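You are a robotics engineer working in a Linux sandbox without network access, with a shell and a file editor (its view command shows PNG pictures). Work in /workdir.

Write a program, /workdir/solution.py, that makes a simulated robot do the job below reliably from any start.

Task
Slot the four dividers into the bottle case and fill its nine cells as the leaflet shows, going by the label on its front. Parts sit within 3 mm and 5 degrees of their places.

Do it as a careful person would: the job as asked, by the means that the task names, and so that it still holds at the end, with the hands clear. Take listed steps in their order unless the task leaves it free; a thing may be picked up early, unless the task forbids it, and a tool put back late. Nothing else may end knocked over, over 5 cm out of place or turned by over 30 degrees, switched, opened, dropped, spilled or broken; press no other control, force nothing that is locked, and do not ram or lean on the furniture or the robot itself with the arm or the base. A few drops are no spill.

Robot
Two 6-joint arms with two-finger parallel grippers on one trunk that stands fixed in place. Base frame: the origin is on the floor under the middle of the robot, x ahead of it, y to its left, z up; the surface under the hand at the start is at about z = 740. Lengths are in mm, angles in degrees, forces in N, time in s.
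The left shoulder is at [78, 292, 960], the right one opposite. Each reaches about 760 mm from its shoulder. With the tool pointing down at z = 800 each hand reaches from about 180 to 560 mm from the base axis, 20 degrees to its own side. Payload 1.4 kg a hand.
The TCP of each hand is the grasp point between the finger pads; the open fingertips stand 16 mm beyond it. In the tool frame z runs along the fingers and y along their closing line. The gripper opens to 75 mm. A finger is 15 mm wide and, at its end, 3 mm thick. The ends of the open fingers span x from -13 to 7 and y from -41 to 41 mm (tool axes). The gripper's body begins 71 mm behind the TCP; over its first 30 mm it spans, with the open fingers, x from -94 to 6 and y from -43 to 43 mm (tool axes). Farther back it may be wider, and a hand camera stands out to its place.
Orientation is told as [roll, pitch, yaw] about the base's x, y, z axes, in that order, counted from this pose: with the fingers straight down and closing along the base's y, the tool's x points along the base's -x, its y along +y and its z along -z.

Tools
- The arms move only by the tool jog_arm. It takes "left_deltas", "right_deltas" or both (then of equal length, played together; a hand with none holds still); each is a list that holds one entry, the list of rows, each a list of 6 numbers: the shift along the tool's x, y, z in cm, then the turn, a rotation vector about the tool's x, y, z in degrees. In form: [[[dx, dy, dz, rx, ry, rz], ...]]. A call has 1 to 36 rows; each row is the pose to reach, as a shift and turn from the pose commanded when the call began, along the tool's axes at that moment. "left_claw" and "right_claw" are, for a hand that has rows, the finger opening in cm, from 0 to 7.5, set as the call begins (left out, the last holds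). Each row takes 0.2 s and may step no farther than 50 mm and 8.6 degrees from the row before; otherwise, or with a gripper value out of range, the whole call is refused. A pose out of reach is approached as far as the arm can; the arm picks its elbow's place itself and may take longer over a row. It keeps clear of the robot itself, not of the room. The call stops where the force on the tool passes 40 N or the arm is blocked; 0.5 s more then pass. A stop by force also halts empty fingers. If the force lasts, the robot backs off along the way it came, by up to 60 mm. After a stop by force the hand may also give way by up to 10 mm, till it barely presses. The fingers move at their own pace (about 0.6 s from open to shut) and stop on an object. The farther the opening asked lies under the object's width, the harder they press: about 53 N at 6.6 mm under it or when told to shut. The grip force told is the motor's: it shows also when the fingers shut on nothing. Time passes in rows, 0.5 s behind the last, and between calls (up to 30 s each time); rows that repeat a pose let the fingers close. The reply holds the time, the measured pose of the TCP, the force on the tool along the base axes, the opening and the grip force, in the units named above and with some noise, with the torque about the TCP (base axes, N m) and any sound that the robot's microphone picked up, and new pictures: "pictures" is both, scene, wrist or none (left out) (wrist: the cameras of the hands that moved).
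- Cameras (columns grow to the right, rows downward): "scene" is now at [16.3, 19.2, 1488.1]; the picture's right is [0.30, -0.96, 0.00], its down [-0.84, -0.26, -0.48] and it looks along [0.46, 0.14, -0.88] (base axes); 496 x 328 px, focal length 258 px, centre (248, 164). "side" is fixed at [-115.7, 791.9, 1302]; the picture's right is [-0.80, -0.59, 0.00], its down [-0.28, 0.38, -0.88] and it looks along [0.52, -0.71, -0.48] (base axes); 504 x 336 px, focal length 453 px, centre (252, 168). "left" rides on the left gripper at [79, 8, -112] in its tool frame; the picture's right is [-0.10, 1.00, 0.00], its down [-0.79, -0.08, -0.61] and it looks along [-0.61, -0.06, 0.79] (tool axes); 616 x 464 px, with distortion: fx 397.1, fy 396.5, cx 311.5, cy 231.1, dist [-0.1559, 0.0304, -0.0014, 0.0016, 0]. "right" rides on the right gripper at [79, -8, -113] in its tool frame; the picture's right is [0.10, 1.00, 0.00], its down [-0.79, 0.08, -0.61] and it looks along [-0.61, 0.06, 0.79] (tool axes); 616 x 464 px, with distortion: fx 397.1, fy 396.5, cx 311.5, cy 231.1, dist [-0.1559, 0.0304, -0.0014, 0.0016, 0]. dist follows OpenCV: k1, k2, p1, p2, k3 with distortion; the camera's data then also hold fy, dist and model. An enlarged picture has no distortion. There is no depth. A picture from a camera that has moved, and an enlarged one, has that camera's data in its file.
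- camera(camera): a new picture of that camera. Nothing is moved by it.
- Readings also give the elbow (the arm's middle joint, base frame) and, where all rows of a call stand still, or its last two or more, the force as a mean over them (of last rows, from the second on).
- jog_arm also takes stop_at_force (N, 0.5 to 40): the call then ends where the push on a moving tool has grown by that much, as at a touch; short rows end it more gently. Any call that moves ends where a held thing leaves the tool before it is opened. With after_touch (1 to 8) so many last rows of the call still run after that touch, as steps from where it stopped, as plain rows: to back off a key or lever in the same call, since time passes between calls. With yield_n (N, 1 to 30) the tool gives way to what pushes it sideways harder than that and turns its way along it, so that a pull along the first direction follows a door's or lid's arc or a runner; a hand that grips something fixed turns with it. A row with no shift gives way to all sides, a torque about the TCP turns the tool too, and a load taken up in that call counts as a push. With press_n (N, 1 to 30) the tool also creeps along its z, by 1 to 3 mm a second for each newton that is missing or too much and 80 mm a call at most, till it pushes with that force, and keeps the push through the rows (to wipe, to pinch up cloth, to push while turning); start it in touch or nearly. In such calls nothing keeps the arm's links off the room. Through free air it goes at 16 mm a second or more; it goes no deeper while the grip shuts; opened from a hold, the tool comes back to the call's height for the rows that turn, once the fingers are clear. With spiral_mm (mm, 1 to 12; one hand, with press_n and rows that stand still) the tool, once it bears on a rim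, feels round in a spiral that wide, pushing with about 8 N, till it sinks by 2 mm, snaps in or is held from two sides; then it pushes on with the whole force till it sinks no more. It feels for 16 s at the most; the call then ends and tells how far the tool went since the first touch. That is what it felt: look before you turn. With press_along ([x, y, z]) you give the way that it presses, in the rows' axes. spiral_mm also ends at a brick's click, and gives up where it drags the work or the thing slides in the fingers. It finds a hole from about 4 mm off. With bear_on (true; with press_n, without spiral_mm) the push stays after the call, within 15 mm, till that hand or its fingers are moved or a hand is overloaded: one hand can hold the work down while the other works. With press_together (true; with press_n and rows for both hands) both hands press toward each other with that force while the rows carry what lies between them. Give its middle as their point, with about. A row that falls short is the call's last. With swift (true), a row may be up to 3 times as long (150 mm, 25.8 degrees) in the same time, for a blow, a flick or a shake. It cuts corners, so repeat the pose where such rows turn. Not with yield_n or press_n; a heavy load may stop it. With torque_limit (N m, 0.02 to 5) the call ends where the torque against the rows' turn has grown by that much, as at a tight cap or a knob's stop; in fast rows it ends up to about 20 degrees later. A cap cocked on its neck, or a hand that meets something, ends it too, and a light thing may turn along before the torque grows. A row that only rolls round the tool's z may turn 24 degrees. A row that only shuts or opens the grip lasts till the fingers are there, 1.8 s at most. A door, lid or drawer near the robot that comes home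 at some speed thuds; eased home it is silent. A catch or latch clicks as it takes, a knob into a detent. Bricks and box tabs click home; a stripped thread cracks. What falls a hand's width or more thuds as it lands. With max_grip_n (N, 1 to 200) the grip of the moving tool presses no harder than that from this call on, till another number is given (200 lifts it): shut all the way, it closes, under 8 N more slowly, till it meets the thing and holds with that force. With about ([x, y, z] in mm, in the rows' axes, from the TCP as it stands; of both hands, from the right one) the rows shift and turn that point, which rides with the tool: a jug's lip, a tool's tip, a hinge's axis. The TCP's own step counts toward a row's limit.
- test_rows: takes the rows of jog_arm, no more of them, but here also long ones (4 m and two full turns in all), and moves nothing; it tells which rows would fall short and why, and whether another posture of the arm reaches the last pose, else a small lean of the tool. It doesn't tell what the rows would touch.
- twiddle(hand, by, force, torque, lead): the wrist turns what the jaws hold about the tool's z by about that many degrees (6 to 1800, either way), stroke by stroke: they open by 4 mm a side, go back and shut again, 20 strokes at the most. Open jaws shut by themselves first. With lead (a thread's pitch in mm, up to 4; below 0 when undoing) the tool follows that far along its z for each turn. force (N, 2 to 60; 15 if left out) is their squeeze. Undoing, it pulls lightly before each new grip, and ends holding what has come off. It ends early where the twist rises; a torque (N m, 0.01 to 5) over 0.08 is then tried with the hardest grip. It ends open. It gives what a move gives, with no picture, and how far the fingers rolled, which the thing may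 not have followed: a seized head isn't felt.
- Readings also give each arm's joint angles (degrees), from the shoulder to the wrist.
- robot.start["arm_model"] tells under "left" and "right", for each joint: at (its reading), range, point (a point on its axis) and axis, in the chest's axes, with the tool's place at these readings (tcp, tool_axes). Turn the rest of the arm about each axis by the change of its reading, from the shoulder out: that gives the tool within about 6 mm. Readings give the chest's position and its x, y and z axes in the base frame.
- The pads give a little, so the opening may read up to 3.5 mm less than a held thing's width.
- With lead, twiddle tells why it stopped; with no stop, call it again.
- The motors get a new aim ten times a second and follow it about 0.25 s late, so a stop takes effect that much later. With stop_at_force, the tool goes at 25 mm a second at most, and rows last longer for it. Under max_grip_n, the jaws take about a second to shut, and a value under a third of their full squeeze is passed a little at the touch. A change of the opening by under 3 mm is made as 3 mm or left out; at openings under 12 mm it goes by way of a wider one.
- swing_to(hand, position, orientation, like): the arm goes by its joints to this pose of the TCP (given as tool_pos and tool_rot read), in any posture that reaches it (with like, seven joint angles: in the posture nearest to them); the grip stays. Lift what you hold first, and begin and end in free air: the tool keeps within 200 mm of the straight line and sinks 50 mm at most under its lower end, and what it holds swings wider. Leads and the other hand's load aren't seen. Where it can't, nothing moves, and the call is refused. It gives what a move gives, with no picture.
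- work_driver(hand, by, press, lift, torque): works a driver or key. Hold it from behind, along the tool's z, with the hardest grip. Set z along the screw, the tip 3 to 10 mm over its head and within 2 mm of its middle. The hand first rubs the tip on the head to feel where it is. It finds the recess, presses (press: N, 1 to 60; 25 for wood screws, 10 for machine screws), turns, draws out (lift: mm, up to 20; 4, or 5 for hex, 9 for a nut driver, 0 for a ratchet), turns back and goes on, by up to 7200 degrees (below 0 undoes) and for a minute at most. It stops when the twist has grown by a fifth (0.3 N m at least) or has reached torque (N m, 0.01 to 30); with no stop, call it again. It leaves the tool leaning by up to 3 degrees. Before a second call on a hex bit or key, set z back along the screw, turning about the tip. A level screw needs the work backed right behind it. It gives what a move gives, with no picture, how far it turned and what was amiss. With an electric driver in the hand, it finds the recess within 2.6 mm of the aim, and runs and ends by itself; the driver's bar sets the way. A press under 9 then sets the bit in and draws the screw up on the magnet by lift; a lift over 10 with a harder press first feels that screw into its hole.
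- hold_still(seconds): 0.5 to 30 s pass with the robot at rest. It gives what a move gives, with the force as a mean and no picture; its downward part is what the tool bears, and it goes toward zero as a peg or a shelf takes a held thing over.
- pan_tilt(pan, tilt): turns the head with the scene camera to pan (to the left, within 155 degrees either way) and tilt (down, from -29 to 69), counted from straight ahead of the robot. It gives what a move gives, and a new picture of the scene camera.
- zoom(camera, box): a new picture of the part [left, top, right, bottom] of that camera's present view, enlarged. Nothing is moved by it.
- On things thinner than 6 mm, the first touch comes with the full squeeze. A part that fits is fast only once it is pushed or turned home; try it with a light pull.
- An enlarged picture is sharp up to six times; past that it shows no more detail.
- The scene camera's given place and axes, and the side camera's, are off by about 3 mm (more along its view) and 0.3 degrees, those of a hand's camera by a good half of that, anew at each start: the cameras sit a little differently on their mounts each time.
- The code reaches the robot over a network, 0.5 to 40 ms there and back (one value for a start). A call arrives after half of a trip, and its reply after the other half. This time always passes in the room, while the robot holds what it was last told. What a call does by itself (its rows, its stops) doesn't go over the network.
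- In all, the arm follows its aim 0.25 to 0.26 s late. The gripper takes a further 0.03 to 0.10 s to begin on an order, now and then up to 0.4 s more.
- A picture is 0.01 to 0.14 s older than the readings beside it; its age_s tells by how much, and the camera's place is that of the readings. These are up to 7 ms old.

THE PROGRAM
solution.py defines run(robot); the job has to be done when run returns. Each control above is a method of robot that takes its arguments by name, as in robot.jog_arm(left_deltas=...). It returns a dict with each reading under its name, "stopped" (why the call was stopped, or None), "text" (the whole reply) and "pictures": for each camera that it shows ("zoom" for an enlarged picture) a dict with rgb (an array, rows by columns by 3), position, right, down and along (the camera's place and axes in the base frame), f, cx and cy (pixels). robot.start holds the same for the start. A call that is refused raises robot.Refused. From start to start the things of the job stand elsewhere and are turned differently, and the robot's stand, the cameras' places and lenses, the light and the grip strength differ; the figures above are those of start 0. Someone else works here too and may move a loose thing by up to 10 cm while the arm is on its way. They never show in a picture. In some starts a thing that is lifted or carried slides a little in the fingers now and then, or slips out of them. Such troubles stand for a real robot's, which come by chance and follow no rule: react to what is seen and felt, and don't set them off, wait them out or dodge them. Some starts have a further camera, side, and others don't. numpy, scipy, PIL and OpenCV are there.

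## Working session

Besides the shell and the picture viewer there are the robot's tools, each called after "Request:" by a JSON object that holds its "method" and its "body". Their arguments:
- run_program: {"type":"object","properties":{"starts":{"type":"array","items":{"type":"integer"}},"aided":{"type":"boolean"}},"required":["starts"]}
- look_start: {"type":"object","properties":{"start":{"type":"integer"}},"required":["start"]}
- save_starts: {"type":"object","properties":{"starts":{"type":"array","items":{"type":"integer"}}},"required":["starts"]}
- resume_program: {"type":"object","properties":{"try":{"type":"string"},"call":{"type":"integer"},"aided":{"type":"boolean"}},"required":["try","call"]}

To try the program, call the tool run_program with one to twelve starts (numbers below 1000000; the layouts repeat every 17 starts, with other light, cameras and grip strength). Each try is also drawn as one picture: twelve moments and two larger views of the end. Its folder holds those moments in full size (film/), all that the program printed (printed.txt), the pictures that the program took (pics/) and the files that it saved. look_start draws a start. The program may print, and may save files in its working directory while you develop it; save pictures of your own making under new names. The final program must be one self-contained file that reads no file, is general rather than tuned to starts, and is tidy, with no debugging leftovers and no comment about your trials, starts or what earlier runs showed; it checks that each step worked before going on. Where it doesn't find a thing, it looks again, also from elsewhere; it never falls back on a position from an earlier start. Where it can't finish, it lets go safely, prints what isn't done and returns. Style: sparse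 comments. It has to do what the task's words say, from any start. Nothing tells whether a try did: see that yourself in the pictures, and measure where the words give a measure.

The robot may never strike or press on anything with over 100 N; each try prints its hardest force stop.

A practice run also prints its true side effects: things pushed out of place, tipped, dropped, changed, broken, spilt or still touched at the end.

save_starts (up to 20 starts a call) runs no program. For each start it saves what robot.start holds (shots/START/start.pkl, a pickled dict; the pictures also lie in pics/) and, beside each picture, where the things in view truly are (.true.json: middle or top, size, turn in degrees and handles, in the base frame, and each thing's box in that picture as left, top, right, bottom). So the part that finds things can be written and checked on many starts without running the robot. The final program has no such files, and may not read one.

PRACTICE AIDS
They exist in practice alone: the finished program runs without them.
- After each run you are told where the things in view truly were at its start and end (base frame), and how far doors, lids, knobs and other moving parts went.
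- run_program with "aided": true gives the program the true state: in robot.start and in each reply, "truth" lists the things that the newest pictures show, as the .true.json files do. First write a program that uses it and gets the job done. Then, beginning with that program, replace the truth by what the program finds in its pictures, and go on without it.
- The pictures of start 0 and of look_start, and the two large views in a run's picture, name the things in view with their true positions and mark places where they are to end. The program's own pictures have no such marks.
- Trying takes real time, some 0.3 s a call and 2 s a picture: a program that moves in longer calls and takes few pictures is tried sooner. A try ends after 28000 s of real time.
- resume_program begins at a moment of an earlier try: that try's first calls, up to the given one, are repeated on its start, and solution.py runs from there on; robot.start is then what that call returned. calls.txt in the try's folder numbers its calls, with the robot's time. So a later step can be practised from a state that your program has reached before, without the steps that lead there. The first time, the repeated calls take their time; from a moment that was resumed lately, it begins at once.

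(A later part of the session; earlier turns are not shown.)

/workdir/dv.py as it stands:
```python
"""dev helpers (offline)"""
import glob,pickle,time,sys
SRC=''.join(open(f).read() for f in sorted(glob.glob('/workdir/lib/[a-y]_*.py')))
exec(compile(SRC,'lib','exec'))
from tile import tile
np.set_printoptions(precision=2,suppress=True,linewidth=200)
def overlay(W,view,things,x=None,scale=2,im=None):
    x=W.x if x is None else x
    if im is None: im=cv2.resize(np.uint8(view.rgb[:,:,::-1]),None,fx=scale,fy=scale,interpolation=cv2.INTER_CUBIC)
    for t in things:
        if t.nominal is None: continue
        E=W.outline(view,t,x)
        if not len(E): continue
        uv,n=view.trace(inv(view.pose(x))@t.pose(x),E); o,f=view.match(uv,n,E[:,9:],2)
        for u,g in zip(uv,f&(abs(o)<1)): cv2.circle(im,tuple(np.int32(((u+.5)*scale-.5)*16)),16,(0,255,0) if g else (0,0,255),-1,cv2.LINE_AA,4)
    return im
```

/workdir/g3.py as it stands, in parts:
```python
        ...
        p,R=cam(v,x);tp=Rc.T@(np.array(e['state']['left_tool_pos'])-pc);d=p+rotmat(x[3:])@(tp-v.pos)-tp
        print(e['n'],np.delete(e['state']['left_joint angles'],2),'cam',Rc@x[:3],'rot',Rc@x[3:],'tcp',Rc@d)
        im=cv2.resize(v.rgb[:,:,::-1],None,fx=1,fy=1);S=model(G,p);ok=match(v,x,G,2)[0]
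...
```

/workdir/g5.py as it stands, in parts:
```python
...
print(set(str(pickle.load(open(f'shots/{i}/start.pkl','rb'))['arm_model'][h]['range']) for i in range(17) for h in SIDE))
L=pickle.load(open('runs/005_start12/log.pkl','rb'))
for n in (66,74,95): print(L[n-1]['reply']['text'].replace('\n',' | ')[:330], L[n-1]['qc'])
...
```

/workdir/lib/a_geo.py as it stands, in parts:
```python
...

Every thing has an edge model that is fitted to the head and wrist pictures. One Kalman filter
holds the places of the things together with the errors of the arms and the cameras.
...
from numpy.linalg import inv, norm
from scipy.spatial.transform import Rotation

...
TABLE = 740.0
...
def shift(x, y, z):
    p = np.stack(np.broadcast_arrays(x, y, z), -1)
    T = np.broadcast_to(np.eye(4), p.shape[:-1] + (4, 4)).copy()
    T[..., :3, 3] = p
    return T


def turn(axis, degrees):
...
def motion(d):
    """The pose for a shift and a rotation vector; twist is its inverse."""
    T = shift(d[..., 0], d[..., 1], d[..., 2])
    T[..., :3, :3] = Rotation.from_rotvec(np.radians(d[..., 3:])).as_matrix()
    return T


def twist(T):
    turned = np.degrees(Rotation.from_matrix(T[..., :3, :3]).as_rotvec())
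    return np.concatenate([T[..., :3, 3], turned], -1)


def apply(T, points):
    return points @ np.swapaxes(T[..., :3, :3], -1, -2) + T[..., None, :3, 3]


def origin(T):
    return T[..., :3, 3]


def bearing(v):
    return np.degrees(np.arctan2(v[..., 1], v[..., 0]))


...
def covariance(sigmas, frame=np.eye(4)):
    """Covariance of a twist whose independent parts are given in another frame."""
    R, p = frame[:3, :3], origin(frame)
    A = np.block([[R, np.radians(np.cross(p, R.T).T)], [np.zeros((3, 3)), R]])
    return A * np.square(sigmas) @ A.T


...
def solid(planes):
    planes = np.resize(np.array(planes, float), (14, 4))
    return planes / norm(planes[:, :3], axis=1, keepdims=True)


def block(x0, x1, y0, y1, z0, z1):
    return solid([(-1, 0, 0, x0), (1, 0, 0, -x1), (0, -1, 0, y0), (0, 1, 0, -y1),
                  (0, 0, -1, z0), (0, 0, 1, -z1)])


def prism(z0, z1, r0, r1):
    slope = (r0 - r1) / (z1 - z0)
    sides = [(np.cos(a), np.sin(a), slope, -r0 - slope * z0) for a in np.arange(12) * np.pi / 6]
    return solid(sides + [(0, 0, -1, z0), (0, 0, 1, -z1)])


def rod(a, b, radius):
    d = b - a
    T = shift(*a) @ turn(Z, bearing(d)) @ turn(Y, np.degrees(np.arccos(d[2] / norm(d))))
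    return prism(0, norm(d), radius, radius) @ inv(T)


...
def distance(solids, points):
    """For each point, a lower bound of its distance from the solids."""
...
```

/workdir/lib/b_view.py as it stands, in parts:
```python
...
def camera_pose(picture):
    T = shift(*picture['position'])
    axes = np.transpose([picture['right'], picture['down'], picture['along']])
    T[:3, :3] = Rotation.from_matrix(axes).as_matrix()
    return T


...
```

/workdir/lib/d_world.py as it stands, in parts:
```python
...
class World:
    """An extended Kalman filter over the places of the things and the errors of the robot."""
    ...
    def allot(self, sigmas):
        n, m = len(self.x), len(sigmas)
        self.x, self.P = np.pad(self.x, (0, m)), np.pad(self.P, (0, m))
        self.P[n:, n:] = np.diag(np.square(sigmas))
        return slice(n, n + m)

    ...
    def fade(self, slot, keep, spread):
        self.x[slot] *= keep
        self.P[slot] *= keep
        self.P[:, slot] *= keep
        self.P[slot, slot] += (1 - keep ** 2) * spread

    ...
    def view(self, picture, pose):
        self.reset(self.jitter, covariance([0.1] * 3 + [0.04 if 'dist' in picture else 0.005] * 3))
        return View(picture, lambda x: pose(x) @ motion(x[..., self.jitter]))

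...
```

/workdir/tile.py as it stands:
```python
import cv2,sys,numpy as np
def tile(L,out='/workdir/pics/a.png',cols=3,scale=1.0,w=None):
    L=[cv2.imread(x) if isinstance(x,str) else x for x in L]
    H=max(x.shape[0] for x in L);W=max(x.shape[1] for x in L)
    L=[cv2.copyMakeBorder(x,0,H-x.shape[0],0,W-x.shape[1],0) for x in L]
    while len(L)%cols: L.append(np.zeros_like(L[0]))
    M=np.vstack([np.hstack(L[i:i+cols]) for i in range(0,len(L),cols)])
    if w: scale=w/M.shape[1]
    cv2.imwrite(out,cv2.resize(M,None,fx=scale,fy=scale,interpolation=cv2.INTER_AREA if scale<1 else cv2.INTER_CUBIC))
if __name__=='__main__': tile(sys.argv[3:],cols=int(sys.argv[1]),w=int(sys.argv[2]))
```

```bash
cd /workdir
cat > lib/e_arm.py <<'E'
# Arms

class Trouble(Exception):
    """A step has not worked."""


DOWN = np.diag([-1.0, 1, -1, 1])
TIP = DOWN @ shift(44, 0, 166.3)
LIMITS = np.array([[-148, -88, 2, -88, 2, -118], [173, 118, 175, 88, 178, 118]])
LEVERS = np.array([7, 7, 5.5, 4.5, 4, 2.5])             # about how far a degree moves the hand
FRICTION = np.array([0.4, 1.4, 0.85, 0.75, 0.5, 0.55])  # how far a joint trails its command
# A finger along the tool's z: the x of its slanted back, and its thickness.
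FINGER = np.array([(16, -9, 3), (8, -13, 3), (0, -19, 3.5), (-9, -26, 5), (-19, -34, 8),
                   (-32, -45, 13), (-47, -62, 23), (-63, -85, 25)])


def aim(heading, tilt):
    """A tool that points down, then is tilted forward, with its camera trailing."""
    return turn(Z, heading) @ turn(Y, -np.asarray(tilt, float)) @ DOWN


def links(side, q):
    """The frames of shoulder, elbow, wrist pivot, wrist and tool."""
    q = np.moveaxis(q, -1, 0)
    shoulder = shift(60, 300 * side, 960) @ turn(Z, -side * q[0]) @ shift(20, 0, 0)
    elbow = shoulder @ turn(Y, q[1]) @ shift(0, 0, 264)
    pivot = elbow @ turn(Y, q[2] - 90) @ shift(245, 0, 60)
    wrist = pivot @ turn(Y, q[3] - 90) @ shift(0, 0, -74)
    return np.stack([shoulder, elbow, pivot, wrist, wrist @ turn(X, side * (q[4] - 90)) @ turn(Z, side * q[5]) @ TIP])


def joints(side, T):
    """The joint angles for a tool pose; out of reach, the elbow comes out straight."""
    wrist = shift(-60, -300 * side, -960) @ T @ inv(TIP)
    heading = bearing(origin(wrist))
    M = turn(Z, -heading) @ wrist
    pitch = np.arctan2(M[..., 0, 2], M[..., 2, 2])
    r, z = M[..., 0, 3] - 20 + 74 * np.sin(pitch), M[..., 2, 3] + 74 * np.cos(pitch)
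    upper, fore = 264, np.hypot(245, 60)
    bend = np.arccos(np.clip((r * r + z * z - upper ** 2 - fore ** 2) / (2 * upper * fore), -1, 1))
    q1 = np.arctan2(r, z) - np.arctan2(fore * np.sin(bend), upper + fore * np.cos(bend))
    q2 = bend + np.arctan2(60, 245)
    q4 = np.pi / 2 - side * np.arcsin(np.clip(M[..., 1, 2], -1, 1))
    q5 = side * np.arctan2(M[..., 1, 0], M[..., 1, 1])
    return np.degrees(np.stack([-side * np.radians(heading), q1, q2, pitch + np.pi - q1 - q2, q4, q5], -1))


def reading_pose(position, angles):
    return shift(*position) @ turn(Z, angles[2]) @ turn(Y, angles[1]) @ turn(X, angles[0]) @ DOWN


class Arm:
    """Joint angles are those of the motors; poses are where the tool truly is."""

    def __init__(self, robot, world, name):
        self.robot, self.world, self.name = robot, world, name
        self.side = 1 if name == 'left' else -1
        self.foot = shift(60, 300 * self.side, 920)
        self.offsets = world.allot([0.6, 0.6, 0.6, 4, 2.5, 2.5])
        self.base = world.allot([18, 18, 14, 0.6, 0.6, 0.4])
        self.backlash = world.allot([0.1] * 6)
        self.lens = world.allot([1.5, 1.5, 2, 0.25, 0.25, 0.25])
        self.drift = world.allot([0.05] * 6)
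        world.x[self.backlash] = 0.1
        world.arms.append(self)
        self.slack = np.zeros(6)
        self.q = self.load = None
        self.read(robot.start)
        self.commanded = self.q
        self.synchronised = False
        self.lag = np.array([-FRICTION, FRICTION])
        self.mount = inv(self.reading) @ camera_pose(robot.start['pictures'][name])

    def read(self, reply):
        self.reading = reading_pose(reply[self.name + '_tool_pos'], reply[self.name + '_tool_rot'])
        self.width = reply[self.name + '_gripper_width']
        before, self.q = self.q, joints(self.side, self.reading)
        if before is not None:
            keep = np.exp(-norm((self.q - before) * LEVERS) / 250)
            self.world.fade(self.drift, keep, np.eye(6) * 0.05 ** 2)

    def errors(self, x):
        return x[..., self.offsets] + x[..., self.drift] - x[..., self.backlash] * self.slack

    def footing(self, x):
        return self.foot @ motion(x[..., self.base]) @ inv(self.foot)

    def frames(self, q, x=None):
        x = self.world.x if x is None else x
        return self.footing(x) @ links(self.side, q + self.errors(x))

    def pose(self, x=None):
        return self.frames(self.q, x)[-1]

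    def camera(self, x):
        return self.pose(x) @ self.mount @ motion(x[..., self.lens])

    def solve(self, T):
        x = self.world.x
        return joints(self.side, inv(self.footing(x)) @ T) - self.errors(x)

    def freedom(self, q):
        """Degrees to the nearest joint limit or to a nearly straight elbow."""
        both = np.stack([q, q + self.errors(self.world.x)])
        limits = np.minimum(both - LIMITS[0], LIMITS[1] - both).min((0, -1))
        return np.minimum(limits - 2, both[..., 2].min(0) - 22)

    def solids(self, x=None):
        frames = self.frames(self.q, x)
        shoulder, elbow, pivot, wrist, _ = origin(frames)
        inner = self.width / 2
        fingers = [solid([(1, 0, 0, -7), (-1, 0, 0.9, -24), (0, 0, 1, -16), (0, 0, -1, -71), (0, -d, 0, inner),
                          (0, d, 0.3, -inner - 8), (0, d, 0, -inner - 25)]) for d in (-1, 1)]
        hand = fingers + [block(-94, 7, -52, 52, -101, -62), prism(-166, -101, 33, 33) @ shift(44, 0, 0),
                          rod(np.array([-20, 0, -135]), apply(self.mount, np.array([[0, 0, -20]]))[0], 8),
                          block(-15, 15, -15, 15, -32, -4) @ inv(self.mount)]
        return np.vstack([np.array(hand) @ inv(frames[-1]),
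                          [rod(wrist, pivot, 42), rod(pivot, elbow, 46), rod(elbow, shoulder, 48)]])

    def balls(self, width):
        """Centres and radii, in the tool's frame, that outline the hand."""
        rows = [(x, d * (width / 2 + y), z, 0) for z, back, thick in FINGER
                for x in (back, back / 2 + 3, 6.5) for y in (0, thick) for d in (-1, 1)]
        rows += [(x, y, -84, 19) for x in (-77, -44, -11) for y in (-34, 0, 34)]
        rows += [(-44, 0, -130, 35), (-44, 0, -166, 40), (10, 0, -132, 10), (35, 0, -130, 10), (60, 0, -128, 10)]
        return np.array(rows + [(*apply(self.mount, np.array([[0, 0, -14]]))[0], 21)])

    def synchronise(self):
        """Makes the commanded pose a known one: the present one."""
        roll, pitch, yaw = Rotation.from_matrix((self.reading @ DOWN)[:3, :3]).as_euler('xyz', degrees=True)
        self.commanded = self.q
        self.read(self.robot.swing_to(hand=self.name, position=origin(self.reading).tolist(),
                                      orientation=[float(roll), float(pitch), float(yaw)]))
        self.synchronised = True

    def jog(self, commands, width=None, **options):
        rows = twist(inv(links(self.side, self.commanded)[-1]) @ links(self.side, commands)[-1])
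        options[self.name + '_deltas'] = [(rows / [10, 10, 10, 1, 1, 1]).tolist()]
        if width is not None:
            options[self.name + '_claw'] = width / 10
        reply = self.robot.jog_arm(**options)
        before = self.q
        self.read(reply)
        self.slack = np.clip(self.slack + (self.q - before) / 0.15, -1, 1)
        self.commanded = commands[-1]
        if reply['stopped']:
            self.commanded, self.synchronised = self.q, False
        return reply

    def follow(self, path, speed=150, free=True, **options):
        """Runs along joint angles, leading each joint by its lag, which a free move measures anew."""
        if not self.synchronised:
            self.synchronise()
        path = np.vstack([self.q, path])
        way = np.r_[0, np.cumsum(norm(np.diff(path, axis=0) * LEVERS, axis=1) + 1e-6)]
        u = np.linspace(0, 1, int(1.5 * way[-1] / (0.2 * speed)) + 4)
        rows = np.transpose([np.interp(u * u * (3 - 2 * u) * way[-1], way, column) for column in path.T])
        lead, sense, commands = self.commanded - self.q, np.zeros(6, int), []
        for i in range(1, len(rows)):
            change = rows[min(i + 3, len(rows) - 1)] - rows[i - 1]
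            sense = np.where(abs(change) > 0.025, np.sign(change), sense).astype(int)
            wanted = np.where(sense, self.lag[(sense + 1) // 2, range(6)], lead)
            lead = lead + np.clip(wanted - lead, -2, 2)
            commands.append(rows[i] + lead)
        commands = np.array(commands + commands[-1:])
        for part in np.array_split(commands, (len(commands) - 1) // 36 + 1):
            reply = self.jog(part, **options)
            if reply['stopped']:
                return reply['stopped']
        turned = abs(rows[-1] - rows[0]) > 0.5
        self.slack = np.where(turned, sense, self.slack)
        if free:
            for j in np.flatnonzero(sense):
                k = (sense[j] + 1) // 2
                news = np.clip(self.commanded[j] - self.q[j] - self.lag[k, j], -0.6, 0.6)
                self.lag[k, j] += news
                self.lag[1 - k, j] += news * 0.5 * turned[j]
        return None

    def line(self, T, speed=60, **options):
        start = self.pose()
        d = twist(inv(start) @ T)
        path = self.solve(start @ motion(np.linspace(0.1, 1, 10)[:, None] * d))
        if self.freedom(path[-1]) < -1.5:
            raise Trouble('the %s arm cannot reach that far' % self.name)
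        return self.follow(path, speed, **options)

    def grip(self, width, **options):
        self.jog(np.tile(self.commanded, (2, 1)), width, **options)
        self.jog(np.tile(self.commanded, (2, 1)))

    def look(self):
        return self.world.view(self.robot.camera(camera=self.name)['pictures'][self.name], self.camera)


E
cat > lib/f_plan.py <<'E'
# Routes

GROUND = np.array([block(-500, 1500, -1500, 1500, 0, TABLE)])
POSTS = np.array([prism(800, 1250, 55, 55) @ shift(-x, -y, 0) for x, y in ((65, 300), (65, -300), (-40, 0))])


def clearance(arm, q, solids, balls):
    """How far the hand, with what rides on it, and the wrist stay from the solids."""
    frames = arm.frames(q)
    hand = distance(np.vstack([solids, POSTS]), apply(frames[-1], balls[:, :3])) - balls[:, 3]
    elbow, pivot = origin(frames[1]), origin(frames[2])
    forearm = distance(solids, np.stack([pivot, (2 * pivot + elbow) / 3, (pivot + 2 * elbow) / 3], -2)) - 46
    return np.minimum(hand.min(-1), forearm.min(-1))


def route(arm, start, goal, solids, balls):
    """Corners of a clear way in joint space, from a lazily checked roadmap; wide berths first."""
    def apart(a, b):
        return norm((a - b) * LEVERS, axis=-1)

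    ends = np.array([start, goal])
    room = clearance(arm, ends, solids, balls)
    freedom = min(arm.freedom(ends).min(), 1) - 0.1

    def clear(q, berth):
        wanted = np.minimum(berth, (room - 2 + 0.1 * apart(q[:, None], ends)).min(1))
        return (clearance(arm, q, solids, balls) > wanted) & (arm.freedom(q) > freedom)

    random = arm.world.random
    for berth, count in ((30, 300), (18, 600), (11, 1200)):
        along = np.clip(random.uniform(-0.4, 1.4, (count, 1)), 0, 1)
        size = random.choice([15, 35, 70, 120], (count, 1))
        nodes = start + along * (goal - start) + random.normal(size=(count, 6)) * size / LEVERS * [1, 1, 1, 1, 0.5, 0.5]
        nodes = np.vstack([ends, nodes[clear(nodes, berth + 3)][:300]])
        cost = apart(nodes[:, None], nodes) + 60
        checked = set()
        for _ in range(count // 2):
            before = dijkstra(cost, indices=0, return_predecessors=True)[1]
            way = [1]
            while way[0] > 0:
                way.insert(0, before[way[0]])
            if way[0] < 0:
                break
            for a, b in zip(way, way[1:]):
                steps = np.linspace(nodes[a], nodes[b], int(cost[a, b] / 10))
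                if (a, b) not in checked and not (clear(steps[::4], berth).all() and clear(steps, berth).all()):
                    cost[a, b] = cost[b, a] = np.inf
                    cost[a] *= 1.01
                    cost[:, b] *= 1.01
                    break
                checked.add((a, b))
            else:
                return nodes[way[1:]]
    return None


E
sed -i 's/^from scipy.spatial.transform import Rotation/from scipy.sparse.csgraph import dijkstra\nfrom scipy.spatial.transform import Rotation/' lib/a_geo.py
cat > t5.py <<'E'
from dv import *
import types
L=pickle.load(open('runs/005_start12/log.pkl','rb')); S=pickle.load(open('shots/12/start.pkl','rb'))
robot=types.SimpleNamespace(start=S); W=World(); A={h:Arm(robot,W,h) for h in('left','right')}
c=W.add(Case); c.put(shift(476,96,740)@turn(Z,173),covariance([3,3,0,0,0,.5])); ims=[]
print(A['left'].q,S['left_joint angles'],twist(inv(links(1,A['left'].q)[-1])@A['left'].reading))
k=0
for e in L[:121]:
    if 'h' not in e: continue
    a=A[e['h']]; b=a.q; a.read(e['reply']); a.slack=np.clip(a.slack+(a.q-b)/.15,-1,1)
    for p in e['reply'].get('pictures',{}).values():
        v=W.view(p,a.camera); T0=inv(c.pose())@a.pose(); t0=time.time(); q,n,x,P=W.fit(v,c)
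        if q>.55: W.x,W.P=x,P
        d=twist((inv(c.pose())@a.pose())@inv(T0)); k+=1
        if k<9 or 32<k<44 or q<.8: print(e['n'],a.name,'%.2f %d'%(q,n),origin(inv(c.pose())@a.pose())-origin(T0),d[3:],'%.2fs'%(time.time()-t0))
        if k in(1,2,33,34): ims.append(overlay(W,v,[c],scale=1.5))
for a in A.values(): print(a.name,*[W.x[s] for s in(a.offsets,a.base,a.backlash,a.lens)])
tile(ims,cols=2)
E
export OMP_NUM_THREADS=1; python3 t5.py
```

```text
[28.52 10.99 90.99 77.69 89.38 28.02] [28.5, 11.0, 0.0, 91.0, 77.7, 89.4, 28.0] [-0. -0.  0.  0. -0. -0.]
2 right 0.82 139 [-1.28 -0.09  2.14] [0.6  0.81 0.1 ] 0.15s
4 right 0.99 182 [ 1.45  1.59 -4.4 ] [0.59 0.03 0.11] 0.04s
6 right 0.94 178 [-0.   -1.18 -0.34] [0.09 0.05 0.03] 0.03s
7 right 0.91 144 [ 0.51 -0.25  0.35] [-0.02  0.04 -0.04] 0.03s
9 right 0.90 140 [ 0.78  0.45 -0.02] [ 0.18 -0.04  0.05] 0.03s
13 right 0.00 0 [0. 0. 0.] [-0. -0. -0.] 0.01s
14 right 0.93 178 [-0.05 -0.35  0.23] [-0.05  0.08  0.03] 0.03s
15 right 0.95 156 [ 0.32 -0.05 -0.27] [ 0.06 -0.06  0.1 ] 0.02s
16 right 0.00 0 [0. 0. 0.] [-0. -0. -0.] 0.01s
18 right 0.00 0 [0. 0. 0.] [-0.  0. -0.] 0.02s
22 right 0.00 0 [0. 0. 0.] [-0.  0. -0.] 0.01s
24 right 0.00 0 [0. 0. 0.] [0. 0. 0.] 0.02s
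32 right 0.00 0 [0. 0. 0.] [0. 0. 0.] 0.02s
33 right 0.00 0 [0. 0. 0.] [-0.  0.  0.] 0.01s
42 right 0.00 0 [0. 0. 0.] [ 0. -0.  0.] 0.01s
44 right 0.00 0 [0. 0. 0.] [ 0. -0. -0.] 0.02s
60 right 0.00 0 [0. 0. 0.] [-0.  0.  0.] 0.01s
63 left 0.97 149 [ -0.05  -7.62 -10.01] [-3.44 -6.89 -1.09] 0.14s
65 left 0.98 165 [-0.5   1.63 -0.16] [-0.18 -0.16  0.16] 0.04s
66 left 1.00 181 [-1.21  0.73 -1.32] [0.06 0.15 0.15] 0.03s
67 left 0.00 0 [0. 0. 0.] [-0. -0. -0.] 0.02s
69 left 0.00 0 [0. 0. 0.] [-0.  0. -0.] 0.02s
73 left 1.00 184 [ 0.65  1.24 -1.27] [-0.12 -0.12 -0.28] 0.03s
74 left 0.39 62 [0. 0. 0.] [ 0. -0.  0.] 0.03s
75 left 0.00 0 [0. 0. 0.] [ 0.  0. -0.] 0.01s
76 left 0.98 161 [0.03 0.08 0.08] [-0.02 -0.01 -0.02] 0.03s
78 left 0.00 0 [0. 0. 0.] [-0. -0.  0.] 0.02s
82 left 0.98 112 [-0.15  0.29 -0.27] [ 0.03 -0.04 -0.02] 0.03s
83 left 0.00 0 [0. 0. 0.] [-0.  0. -0.] 0.01s
84 left 0.00 0 [0. 0. 0.] [ 0. -0.  0.] 0.02s
87 left 0.00 0 [0. 0. 0.] [-0.  0.  0.] 0.01s
91 left 0.00 0 [0. 0. 0.] [-0. -0. -0.] 0.01s
92 left 0.00 0 [0. 0. 0.] [ 0. -0.  0.] 0.02s
93 left 0.00 0 [0. 0. 0.] [-0. -0. -0.] 0.01s
94 left 0.00 0 [0. 0. 0.] [ 0.  0. -0.] 0.02s
96 left 0.00 0 [0. 0. 0.] [-0. -0.  0.] 0.01s
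100 left 0.00 0 [0. 0. 0.] [0. 0. 0.] 0.02s
101 left 0.00 0 [0. 0. 0.] [-0.  0.  0.] 0.01s
111 left 0.00 0 [0. 0. 0.] [-0. -0.  0.] 0.01s
113 left 0.00 0 [0. 0. 0.] [ 0. -0.  0.] 0.01s
left [ 0.29 -0.24  0.47  6.54  1.47 -1.32] [27.04 -2.96 -0.55  1.2   0.37 -0.11] [0.2  0.18 0.07 0.15 0.09 0.11] [ 0.72 -0.57 -1.78 -0.14  0.   -0.05]
right [-0.03  0.88  0.31 -1.09  0.67 -0.59] [-4.71  1.23  5.79 -0.46 -0.4  -0.03] [0.15 0.07 0.02 0.05 0.07 0.11] [-0.82  1.65 -1.84 -0.17 -0.09 -0.01]
```

```bash
cd /workdir && wc -l lib/* && cat dv.py t5.py
```

```text
  123 lib/a_geo.py
   98 lib/b_view.py
  176 lib/c_things.py
  189 lib/d_world.py
  195 lib/e_arm.py
   56 lib/f_plan.py
  837 total
"""dev helpers (offline)"""
import glob,pickle,time,sys
SRC=''.join(open(f).read() for f in sorted(glob.glob('/workdir/lib/[a-y]_*.py')))
exec(compile(SRC,'lib','exec'))
from tile import tile
np.set_printoptions(precision=2,suppress=True,linewidth=200)
def overlay(W,view,things,x=None,scale=2,im=None):
    x=W.x if x is None else x
    if im is None: im=cv2.resize(np.uint8(view.rgb[:,:,::-1]),None,fx=scale,fy=scale,interpolation=cv2.INTER_CUBIC)
    for t in things:
        if t.nominal is None: continue
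        E=W.outline(view,t,x)
        if not len(E): continue
        uv,n=view.trace(inv(view.pose(x))@t.pose(x),E); o,f=view.match(uv,n,E[:,9:],2)
        for u,g in zip(uv,f&(abs(o)<1)): cv2.circle(im,tuple(np.int32(((u+.5)*scale-.5)*16)),16,(0,255,0) if g else (0,0,255),-1,cv2.LINE_AA,4)
    return im
from dv import *
import types
L=pickle.load(open('runs/005_start12/log.pkl','rb')); S=pickle.load(open('shots/12/start.pkl','rb'))
robot=types.SimpleNamespace(start=S); W=World(); A={h:Arm(robot,W,h) for h in('left','right')}
c=W.add(Case); c.put(shift(476,96,740)@turn(Z,173),covariance([3,3,0,0,0,.5])); ims=[]
print(A['left'].q,S['left_joint angles'],twist(inv(links(1,A['left'].q)[-1])@A['left'].reading))
k=0
for e in L[:121]:
    if 'h' not in e: continue
    a=A[e['h']]; b=a.q; a.read(e['reply']); a.slack=np.clip(a.slack+(a.q-b)/.15,-1,1)
    for p in e['reply'].get('pictures',{}).values():
        v=W.view(p,a.camera); T0=inv(c.pose())@a.pose(); t0=time.time(); q,n,x,P=W.fit(v,c)
        if q>.55: W.x,W.P=x,P
        d=twist((inv(c.pose())@a.pose())@inv(T0)); k+=1
        if k<9 or 32<k<44 or q<.8: print(e['n'],a.name,'%.2f %d'%(q,n),origin(inv(c.pose())@a.pose())-origin(T0),d[3:],'%.2fs'%(time.time()-t0))
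        if k in(1,2,33,34): ims.append(overlay(W,v,[c],scale=1.5))
for a in A.values(): print(a.name,*[W.x[s] for s in(a.offsets,a.base,a.backlash,a.lens)])
tile(ims,cols=2)
```

```bash
cd /workdir && cat lib/a_geo.py lib/b_view.py lib/c_things.py
```

```text
"""Slot four dividers into the bottle case and fill its nine cells as the leaflet shows.

Every thing has an edge model that is fitted to the head and wrist pictures. One Kalman filter
holds the places of the things together with the errors of the arms and the cameras.
Lengths are in mm, angles in degrees; poses are 4 x 4 matrices, often in batches.
"""
from contextlib import contextmanager

import cv2
import numpy as np
from numpy.linalg import inv, norm
from scipy.sparse.csgraph import dijkstra
from scipy.spatial.transform import Rotation

X, Y, Z = 0, 1, 2
TABLE = 740.0


# Geometry

def shift(x, y, z):
    p = np.stack(np.broadcast_arrays(x, y, z), -1)
    T = np.broadcast_to(np.eye(4), p.shape[:-1] + (4, 4)).copy()
    T[..., :3, 3] = p
    return T


def turn(axis, degrees):
    a = np.radians(degrees)
    i, j = (axis + 1) % 3, (axis + 2) % 3
    T = np.broadcast_to(np.eye(4), np.shape(a) + (4, 4)).copy()
    T[..., i, i] = T[..., j, j] = np.cos(a)
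    T[..., j, i] = np.sin(a)
    T[..., i, j] = -np.sin(a)
    return T


def motion(d):
    """The pose for a shift and a rotation vector; twist is its inverse."""
    T = shift(d[..., 0], d[..., 1], d[..., 2])
    T[..., :3, :3] = Rotation.from_rotvec(np.radians(d[..., 3:])).as_matrix()
    return T


def twist(T):
    turned = np.degrees(Rotation.from_matrix(T[..., :3, :3]).as_rotvec())
    return np.concatenate([T[..., :3, 3], turned], -1)


def apply(T, points):
    return points @ np.swapaxes(T[..., :3, :3], -1, -2) + T[..., None, :3, 3]


def origin(T):
    return T[..., :3, 3]


def bearing(v):
    return np.degrees(np.arctan2(v[..., 1], v[..., 0]))


def wrap(degrees, period=360):
    return (degrees + period / 2) % period - period / 2


def grid(*axes):
    return np.stack(np.meshgrid(*axes, indexing='ij'), -1).reshape(-1, len(axes)).astype(float)


def covariance(sigmas, frame=np.eye(4)):
    """Covariance of a twist whose independent parts are given in another frame."""
    R, p = frame[:3, :3], origin(frame)
    A = np.block([[R, np.radians(np.cross(p, R.T).T)], [np.zeros((3, 3)), R]])
    return A * np.square(sigmas) @ A.T


# Solids are convex, each a set of 14 planes with outward normals.

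def solid(planes):
    planes = np.resize(np.array(planes, float), (14, 4))
    return planes / norm(planes[:, :3], axis=1, keepdims=True)


def block(x0, x1, y0, y1, z0, z1):
    return solid([(-1, 0, 0, x0), (1, 0, 0, -x1), (0, -1, 0, y0), (0, 1, 0, -y1),
                  (0, 0, -1, z0), (0, 0, 1, -z1)])


def prism(z0, z1, r0, r1):
    slope = (r0 - r1) / (z1 - z0)
    sides = [(np.cos(a), np.sin(a), slope, -r0 - slope * z0) for a in np.arange(12) * np.pi / 6]
    return solid(sides + [(0, 0, -1, z0), (0, 0, 1, -z1)])


def rod(a, b, radius):
    d = b - a
    T = shift(*a) @ turn(Z, bearing(d)) @ turn(Y, np.degrees(np.arccos(d[2] / norm(d))))
    return prism(0, norm(d), radius, radius) @ inv(T)


def grown(solids, margin):
    return solids - [0, 0, 0, margin]


def distance(solids, points):
    """For each point, a lower bound of its distance from the solids."""
    flat = np.float32(points).reshape(-1, 3)
    planes = np.float32(solids)
    nearest = np.full(len(flat), np.inf, np.float32)
    for s in planes:
        np.minimum(nearest, (s[:, :3] @ flat.T + s[:, 3:]).max(0), out=nearest)
    return nearest.reshape(points.shape[:-1])


def hidden(solids, points, eye):
    a = solids[..., :3] @ points.T + solids[..., 3:]
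    b = (solids[..., :3] @ eye + solids[..., 3])[..., None]
    t = a / np.where(a == b, 1, a - b)
    enter = np.where(a > 0, np.where(b > 0, 2, t), 0).max(1)
    leave = np.where((a <= 0) & (b > 0), t, 1).min(1)
    return (enter < leave).any(0)


# Pictures

# Directions in the feature space (brightness, red against blue, green against both).
LIGHT, WARM, ANY = (1, 0, 0), (0, 1, 0), (0, 0, 0)
HUES = {'green': (0, 0, 1.3), 'orange': (0, 0.5, -1.3), 'purple': (0, -0.4, -1.1)}


def camera_pose(picture):
    T = shift(*picture['position'])
    axes = np.transpose([picture['right'], picture['down'], picture['along']])
    T[:3, :3] = Rotation.from_matrix(axes).as_matrix()
    return T


def sample(image, uv):
    count = uv.size // 2
    rows = np.resize(np.float32(uv), (count // 256 + 1, 256, 2))
    values = cv2.remap(image, rows, None, cv2.INTER_LINEAR, borderMode=cv2.BORDER_REPLICATE)
    return values.reshape(-1, 3)[:count].reshape(uv.shape[:-1] + (3,))


class View:
    """A picture, with the camera's pose as a function of the filter's state."""

    def __init__(self, picture, pose):
        self.pose = pose
        self.rgb = np.float32(picture['rgb'])
        self.size = np.array(self.rgb.shape[1::-1])
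        self.focal = np.array([picture['f'], picture.get('fy', picture['f'])])
        self.dist = picture.get('dist')
        # The head camera counts from the corner of the first pixel, not from its middle.
        self.centre = np.array([picture['cx'], picture['cy']]) - (0.5 if self.dist is None else 0)
        r, g, b = cv2.split(self.rgb)
        total = r + g + b + 30
        self.features = cv2.merge([np.log(total), 3 * (r - b) / total, 3 * (2 * g - r - b) / total / 2])
        self.slopes = {}

    def project(self, points):
        xy = points[..., :2] / np.maximum(points[..., 2:], 1)
        if self.dist is not None:
            k1, k2, p1, p2, k3 = self.dist
            x, y = xy[..., 0], xy[..., 1]
            r = np.minimum(x * x + y * y, 2)
            g = 1 + r * (k1 + r * (k2 + r * k3)) + 2 * (p1 * y + p2 * x)
            xy = np.stack([x * g + p2 * r, y * g + p1 * r], -1)
        return xy * self.focal + self.centre

    def contains(self, uv, border=3):
        return ((uv > border) & (uv < self.size - 1 - border)).all(-1)

    def trace(self, T, edges):
        """Where edge points fall, and their normals there toward the brighter or hued side."""
        p = edges[:, :3]
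        uv, ahead, aside = self.project(apply(T, np.stack([p, p + edges[:, 3:6], p + edges[:, 6:9]])))
        n = (ahead - uv)[:, ::-1] * [1, -1]
        n *= np.where((n * (aside - uv)).sum(1, keepdims=True) < 0, -1, 1)
        return uv, n / (norm(n, axis=1, keepdims=True) + 1e-9)

    def strength(self, uv, n, kinds, blur):
        """From 0 to 1, how well the blurred picture shows such edges at these places."""
        if blur not in self.slopes:
            soft = cv2.GaussianBlur(self.features, (0, 0), blur)
            self.slopes[blur] = [cv2.Sobel(soft, -1, d, 1 - d, scale=0.31 * np.hypot(blur, 1)) for d in (1, 0)]
        gx, gy = (sample(g, uv) for g in self.slopes[blur])
        nx, ny = np.float32(n.T[..., None])
        across, along = contrast(gx * nx + gy * ny, kinds), contrast(gx * ny - gy * nx, kinds)
        return np.clip((across - 0.6 * abs(along)) / 0.4, 0, 1) * self.contains(uv, 0)

    def match(self, uv, n, kinds, radius):
        """The offset along each normal to the edge in the picture, and whether there is one."""
        def profile(image, middle, steps):
            line = middle[:, None] + steps[:, None] * n[:, None]
            return sum(sample(image, line + o * (n[:, ::-1] * [1, -1])[:, None]) for o in (-1.5, 0, 1.5)) / 3

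        steps = np.arange(-radius - 2, radius + 2.1, 0.5)
        f = profile(self.features, uv, steps)
        g = contrast(f[:, 4:] - f[:, :-4], kinds[:, None])
        g, before, after, steps = g[:, 1:-1], g[:, :-2], g[:, 2:], steps[3:-3]
        score = ((g > before) & (g >= after) & (g > 0.1)) * np.minimum(g, 0.5) * np.exp(-(steps / radius) ** 2)
        offset = steps[score.argmax(1)]

        # The logarithm shifts edges toward their dark side, so finish on the plain colours.
        steps = np.arange(-2.25, 2.3, 0.25)
        f = profile(self.rgb, uv + offset[:, None] * n, steps)
        f = (f * (f[:, 15] - f[:, 3])[:, None]).sum(2)
        g = np.maximum(f[:, 4:] - f[:, :-4], 0)
        g = np.maximum(g - g.max(1, keepdims=True) / 2, 0) + 1e-6
        return offset + g @ steps[2:-2] / g.sum(1), score.max(1) > 0


def contrast(change, kinds):
    kinds = np.float32(kinds)
    signed = np.einsum('...k,...k->...', change, kinds)
    if kinds.any(-1).all():
        return signed
    return np.where(kinds.any(-1), signed, 0.6 * np.sqrt(np.einsum('...k,...k->...', change, change)))


# Things. Each has its origin in the middle of its underside.

def edge(a, b, side, kind, count):
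    """Rows of point, tangent, the side that has more of the feature, and that feature."""
    a, b = np.array(a, float), np.array(b, float)
    points = a + (np.arange(count)[:, None] + 0.5) / count * (b - a)
    return np.hstack([points, np.tile([*(b - a) / norm(b - a), *side, *kind], (count, 1))])


def placed(T, edges):
    R = T[:3, :3].T
    return np.hstack([apply(T, edges[:, :3]), edges[:, 3:6] @ R, edges[:, 6:9] @ R, edges[:, 9:]])


def seen_from(T, eye):
    return (eye - origin(T)) @ T[:3, :3]


class Thing:
    def __init__(self, world, colour=None):
        self.world, self.colour = world, colour
        self.slot = world.allot(np.zeros(6))
        self.parent = self.nominal = None

    @property
    def known(self):
        return self.nominal is not None and (not isinstance(self.parent, Thing) or self.parent.known)

    def pose(self, x=None):
        x = self.world.x if x is None else x
        T = self.nominal @ motion(x[..., self.slot])
        return T if self.parent is None else self.parent.pose(x) @ T

    def put(self, T, spread, parent=None):
        self.parent = parent
        self.nominal = T if parent is None else inv(parent.pose()) @ T
        self.world.reset(self.slot, spread)

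    def sliding(self, mm, degrees=0, T=None):
        """The spread of a thing that may have slid and turned on the table."""
        T = self.pose() if T is None else T
        middle = apply(T, np.array([[0, 0, self.height / 2]]))[0]
        return covariance([mm, mm, 0.02, 0.01, 0.01, degrees], inv(T) @ shift(*middle))

    def parts(self):
        return [t for t in self.world.things if t.parent is self and t.nominal is not None]


class Case(Thing):
    """The label is on the side toward -y."""
    half, height, wall, inside, rim, floor, groove = 79.5, 86.0, 76.0, 70.75, 82.0, 4.0, 24.1
    sides = turn(Z, np.arange(4) * 90)
    solids = np.vstack([block(inside, half, -half, half, 0, rim) @ sides,
                        block(wall, half, -half, half, 0, height) @ sides])

    convincing = 70

    def stances(self):
        return [(turn(Z, np.arange(0, 90, 3)), grid((-40, 40), (-40, 40), [43]), (0, 0.6, 0))]

    def edges(self, eye):
        w, h, i, rows = self.half, self.height, self.inside, []
        for T in self.sides:
            e, side = seen_from(T, eye), []
            if e[0] > w:
                side.append(edge((w, -75, 0), (w, 75, 0), (0, 0, 1), WARM, 20))
            side.append(edge((w, -75, h), (w, 75, h), (-1, 0, 0), LIGHT if e[0] > w else WARM, 20))
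            if (e[0] > w) != (e[1] > w):
                side.append(edge((w, w, 5), (w, w, 80), (-1, -1, 0), WARM, 10))
            for c in (-48, 0, 48):
                side.append(edge((i, c - 16, self.rim), (i, c + 16, self.rim), (1, 0, 0), LIGHT, 5))
                if e[0] < 0:
                    side.append(edge((i, c - 16, self.floor), (i, c + 16, self.floor), (-1, 0, 0), LIGHT, 3))
            if e[0] < 30 and not self.parts():
                for y, d in grid((-self.groove, self.groove), (-1, 1)):
                    if d * (e[1] - y) > 0:
                        side.append(edge((i, y + 2.1 * d, 10), (i, y + 2.1 * d, 72), (0, d, 0), LIGHT, 8))
            rows.append(placed(T, np.vstack(side)))
        return np.vstack(rows)


class Divider(Thing):
    half, height = 75.0, 78.0
    solids = np.array([block(-half, half, -1.5, 1.5, 0, height)])

    def edges(self, eye):
        w, h, brown = self.half, self.height, self.colour == 'brown'
        s = 1.5 if eye[1] > 0 else -1.5
        rows = [edge((-66, s, 0), (66, s, 0), (0, 0, 1), ANY, 8)]
        for c in (-50, 0, 50):
            rows.append(edge((c - 18, s, h), (c + 18, s, h), (0, -s, 0), LIGHT, 6))
            rows.append(edge((c - 18, -s, h), (c + 18, -s, h), (0, s, 0), (0.7, 0.7, 0) if brown else LIGHT, 6))
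        for d in (-1, 1):
            y = -s if d * eye[0] > w else s
            rows.append(edge((d * w, y, 10), (d * w, y, h - 6), (-d, 0, 0), ANY, 10))
            if d * eye[0] < w:
                x, z = (w, h - 3) if d * eye[0] + eye[2] > w + h else (w - 3, h)
                rows.append(edge((d * x, -0.6, z), (d * x, 0.6, z), (-d, 0, -1), (0.7, 0.7, 0), 3))
        return np.vstack(rows)


class Rack(Thing):
    """The dividers stand along x."""
    height, base = 28.0, 6.0
    slots = shift(0, np.array([-75, -25, 25, 75]), base)
    solids = np.array([block(-70, 70, -95, 95, 0, base),
                       block(-63, -47, -95, 95, 0, height), block(47, 63, -95, 95, 0, height)])

    convincing = 40

    def stances(self):
        return [(turn(Z, np.arange(0, 360, 4)), grid((-30, 30), (-30, 30), [15]), (0, 1.5, 0))]

    def edges(self, eye):
        rows = []
        for k, (a, b) in enumerate([(70, 95), (95, 70)] * 2):
            T = turn(Z, 90 * k)
            z = 0 if seen_from(T, eye)[0] > a else self.base
            rows.append(placed(T, edge((a, 4 - b, z), (a, b - 4, z), (-1, 0, 1), WARM, 16)))
        for part in self.parts():
            rows.append(placed(part.nominal, part.edges(seen_from(part.nominal, eye))))
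        return np.vstack(rows)


class Bottle(Thing):
    radius, height, cap, neck, shoulder = 21.0, 137.0, 12.0, 116.0, 103.0
    solids = np.array([prism(0, shoulder, radius, radius), prism(shoulder, neck, radius, cap),
                       prism(neck, height, cap, cap)])

    convincing = 20

    def stances(self):
        lying = turn(Z, np.arange(0, 360, 8)) @ shift(-95, 0, self.radius) @ turn(Y, 90)
        paint = (0, 0.3, 0) if self.colour == 'orange' else HUES[self.colour]
        return [([np.eye(4)], grid([0], [0], (100, 112)), paint),
                (lying, grid([0], [0], [self.radius]), paint)]

    def edges(self, eye):
        hue, rows = HUES[self.colour], []
        away = max(norm(eye[:2]), self.radius + 1)
        for r, z0, z1, count in ((self.radius, 3, 96, 20), (self.cap, self.neck + 3, self.height - 2, 6)):
            for d in (-1, 1):
                T = turn(Z, d * np.degrees(np.arccos(r / away)))
                rows.append(placed(T, edge((r, 0, z0), (r, 0, z1), (-1, 0, 0), hue, count)))
        for a in range(-170, 180, 20):
            T, ring = turn(Z, a), []
            facing = away * np.cos(np.radians(a))
            if (facing > self.cap) != (eye[2] > self.height):
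                ring.append((self.cap, self.height, -1, -1, hue))
            elif facing > self.cap:
                ring.append((self.cap, self.height, -1, 1, ANY))
            if facing > self.cap and eye[2] > self.height:
                ring.append((self.cap, self.neck, 1, -1, LIGHT))
            if (facing > self.radius) == (eye[2] > 0):
                ring.append((self.radius, 0, -1, 1, hue))
            rows += [placed(T, edge((r, -1, z), (r, 1, z), (dr, 0, dz), kind, 1)) for r, z, dr, dz, kind in ring]
        return placed(turn(Z, bearing(eye)), np.vstack(rows))


class Leaflet(Thing):
    """Its origin is the middle of the sheet's lower edge; it leans back toward +y."""
    height, half, lean = 297.0, 210.0, 27.0
    solids = np.array([block(-half, half, 0, 40, -20, height) @ turn(X, lean)])

    convincing, paper = 20, (1, 0.7, 0)

    def stances(self):
        return [(turn(Z, np.arange(-120, -59, 2)), grid([6], (-10, 10), [10]), self.paper)]

    def edges(self, eye):
        w, paper = self.half, self.paper
        rows = [edge((-w, 0, 0), (w, 0, 0), (0, 0, 1), paper, 40)]
        rows += [edge((d * w, 0, 0), (d * w, 0, 200), (-d, 0, 0), paper, 20) for d in (-1, 1)]
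        return placed(turn(X, -self.lean), np.vstack(rows))
```

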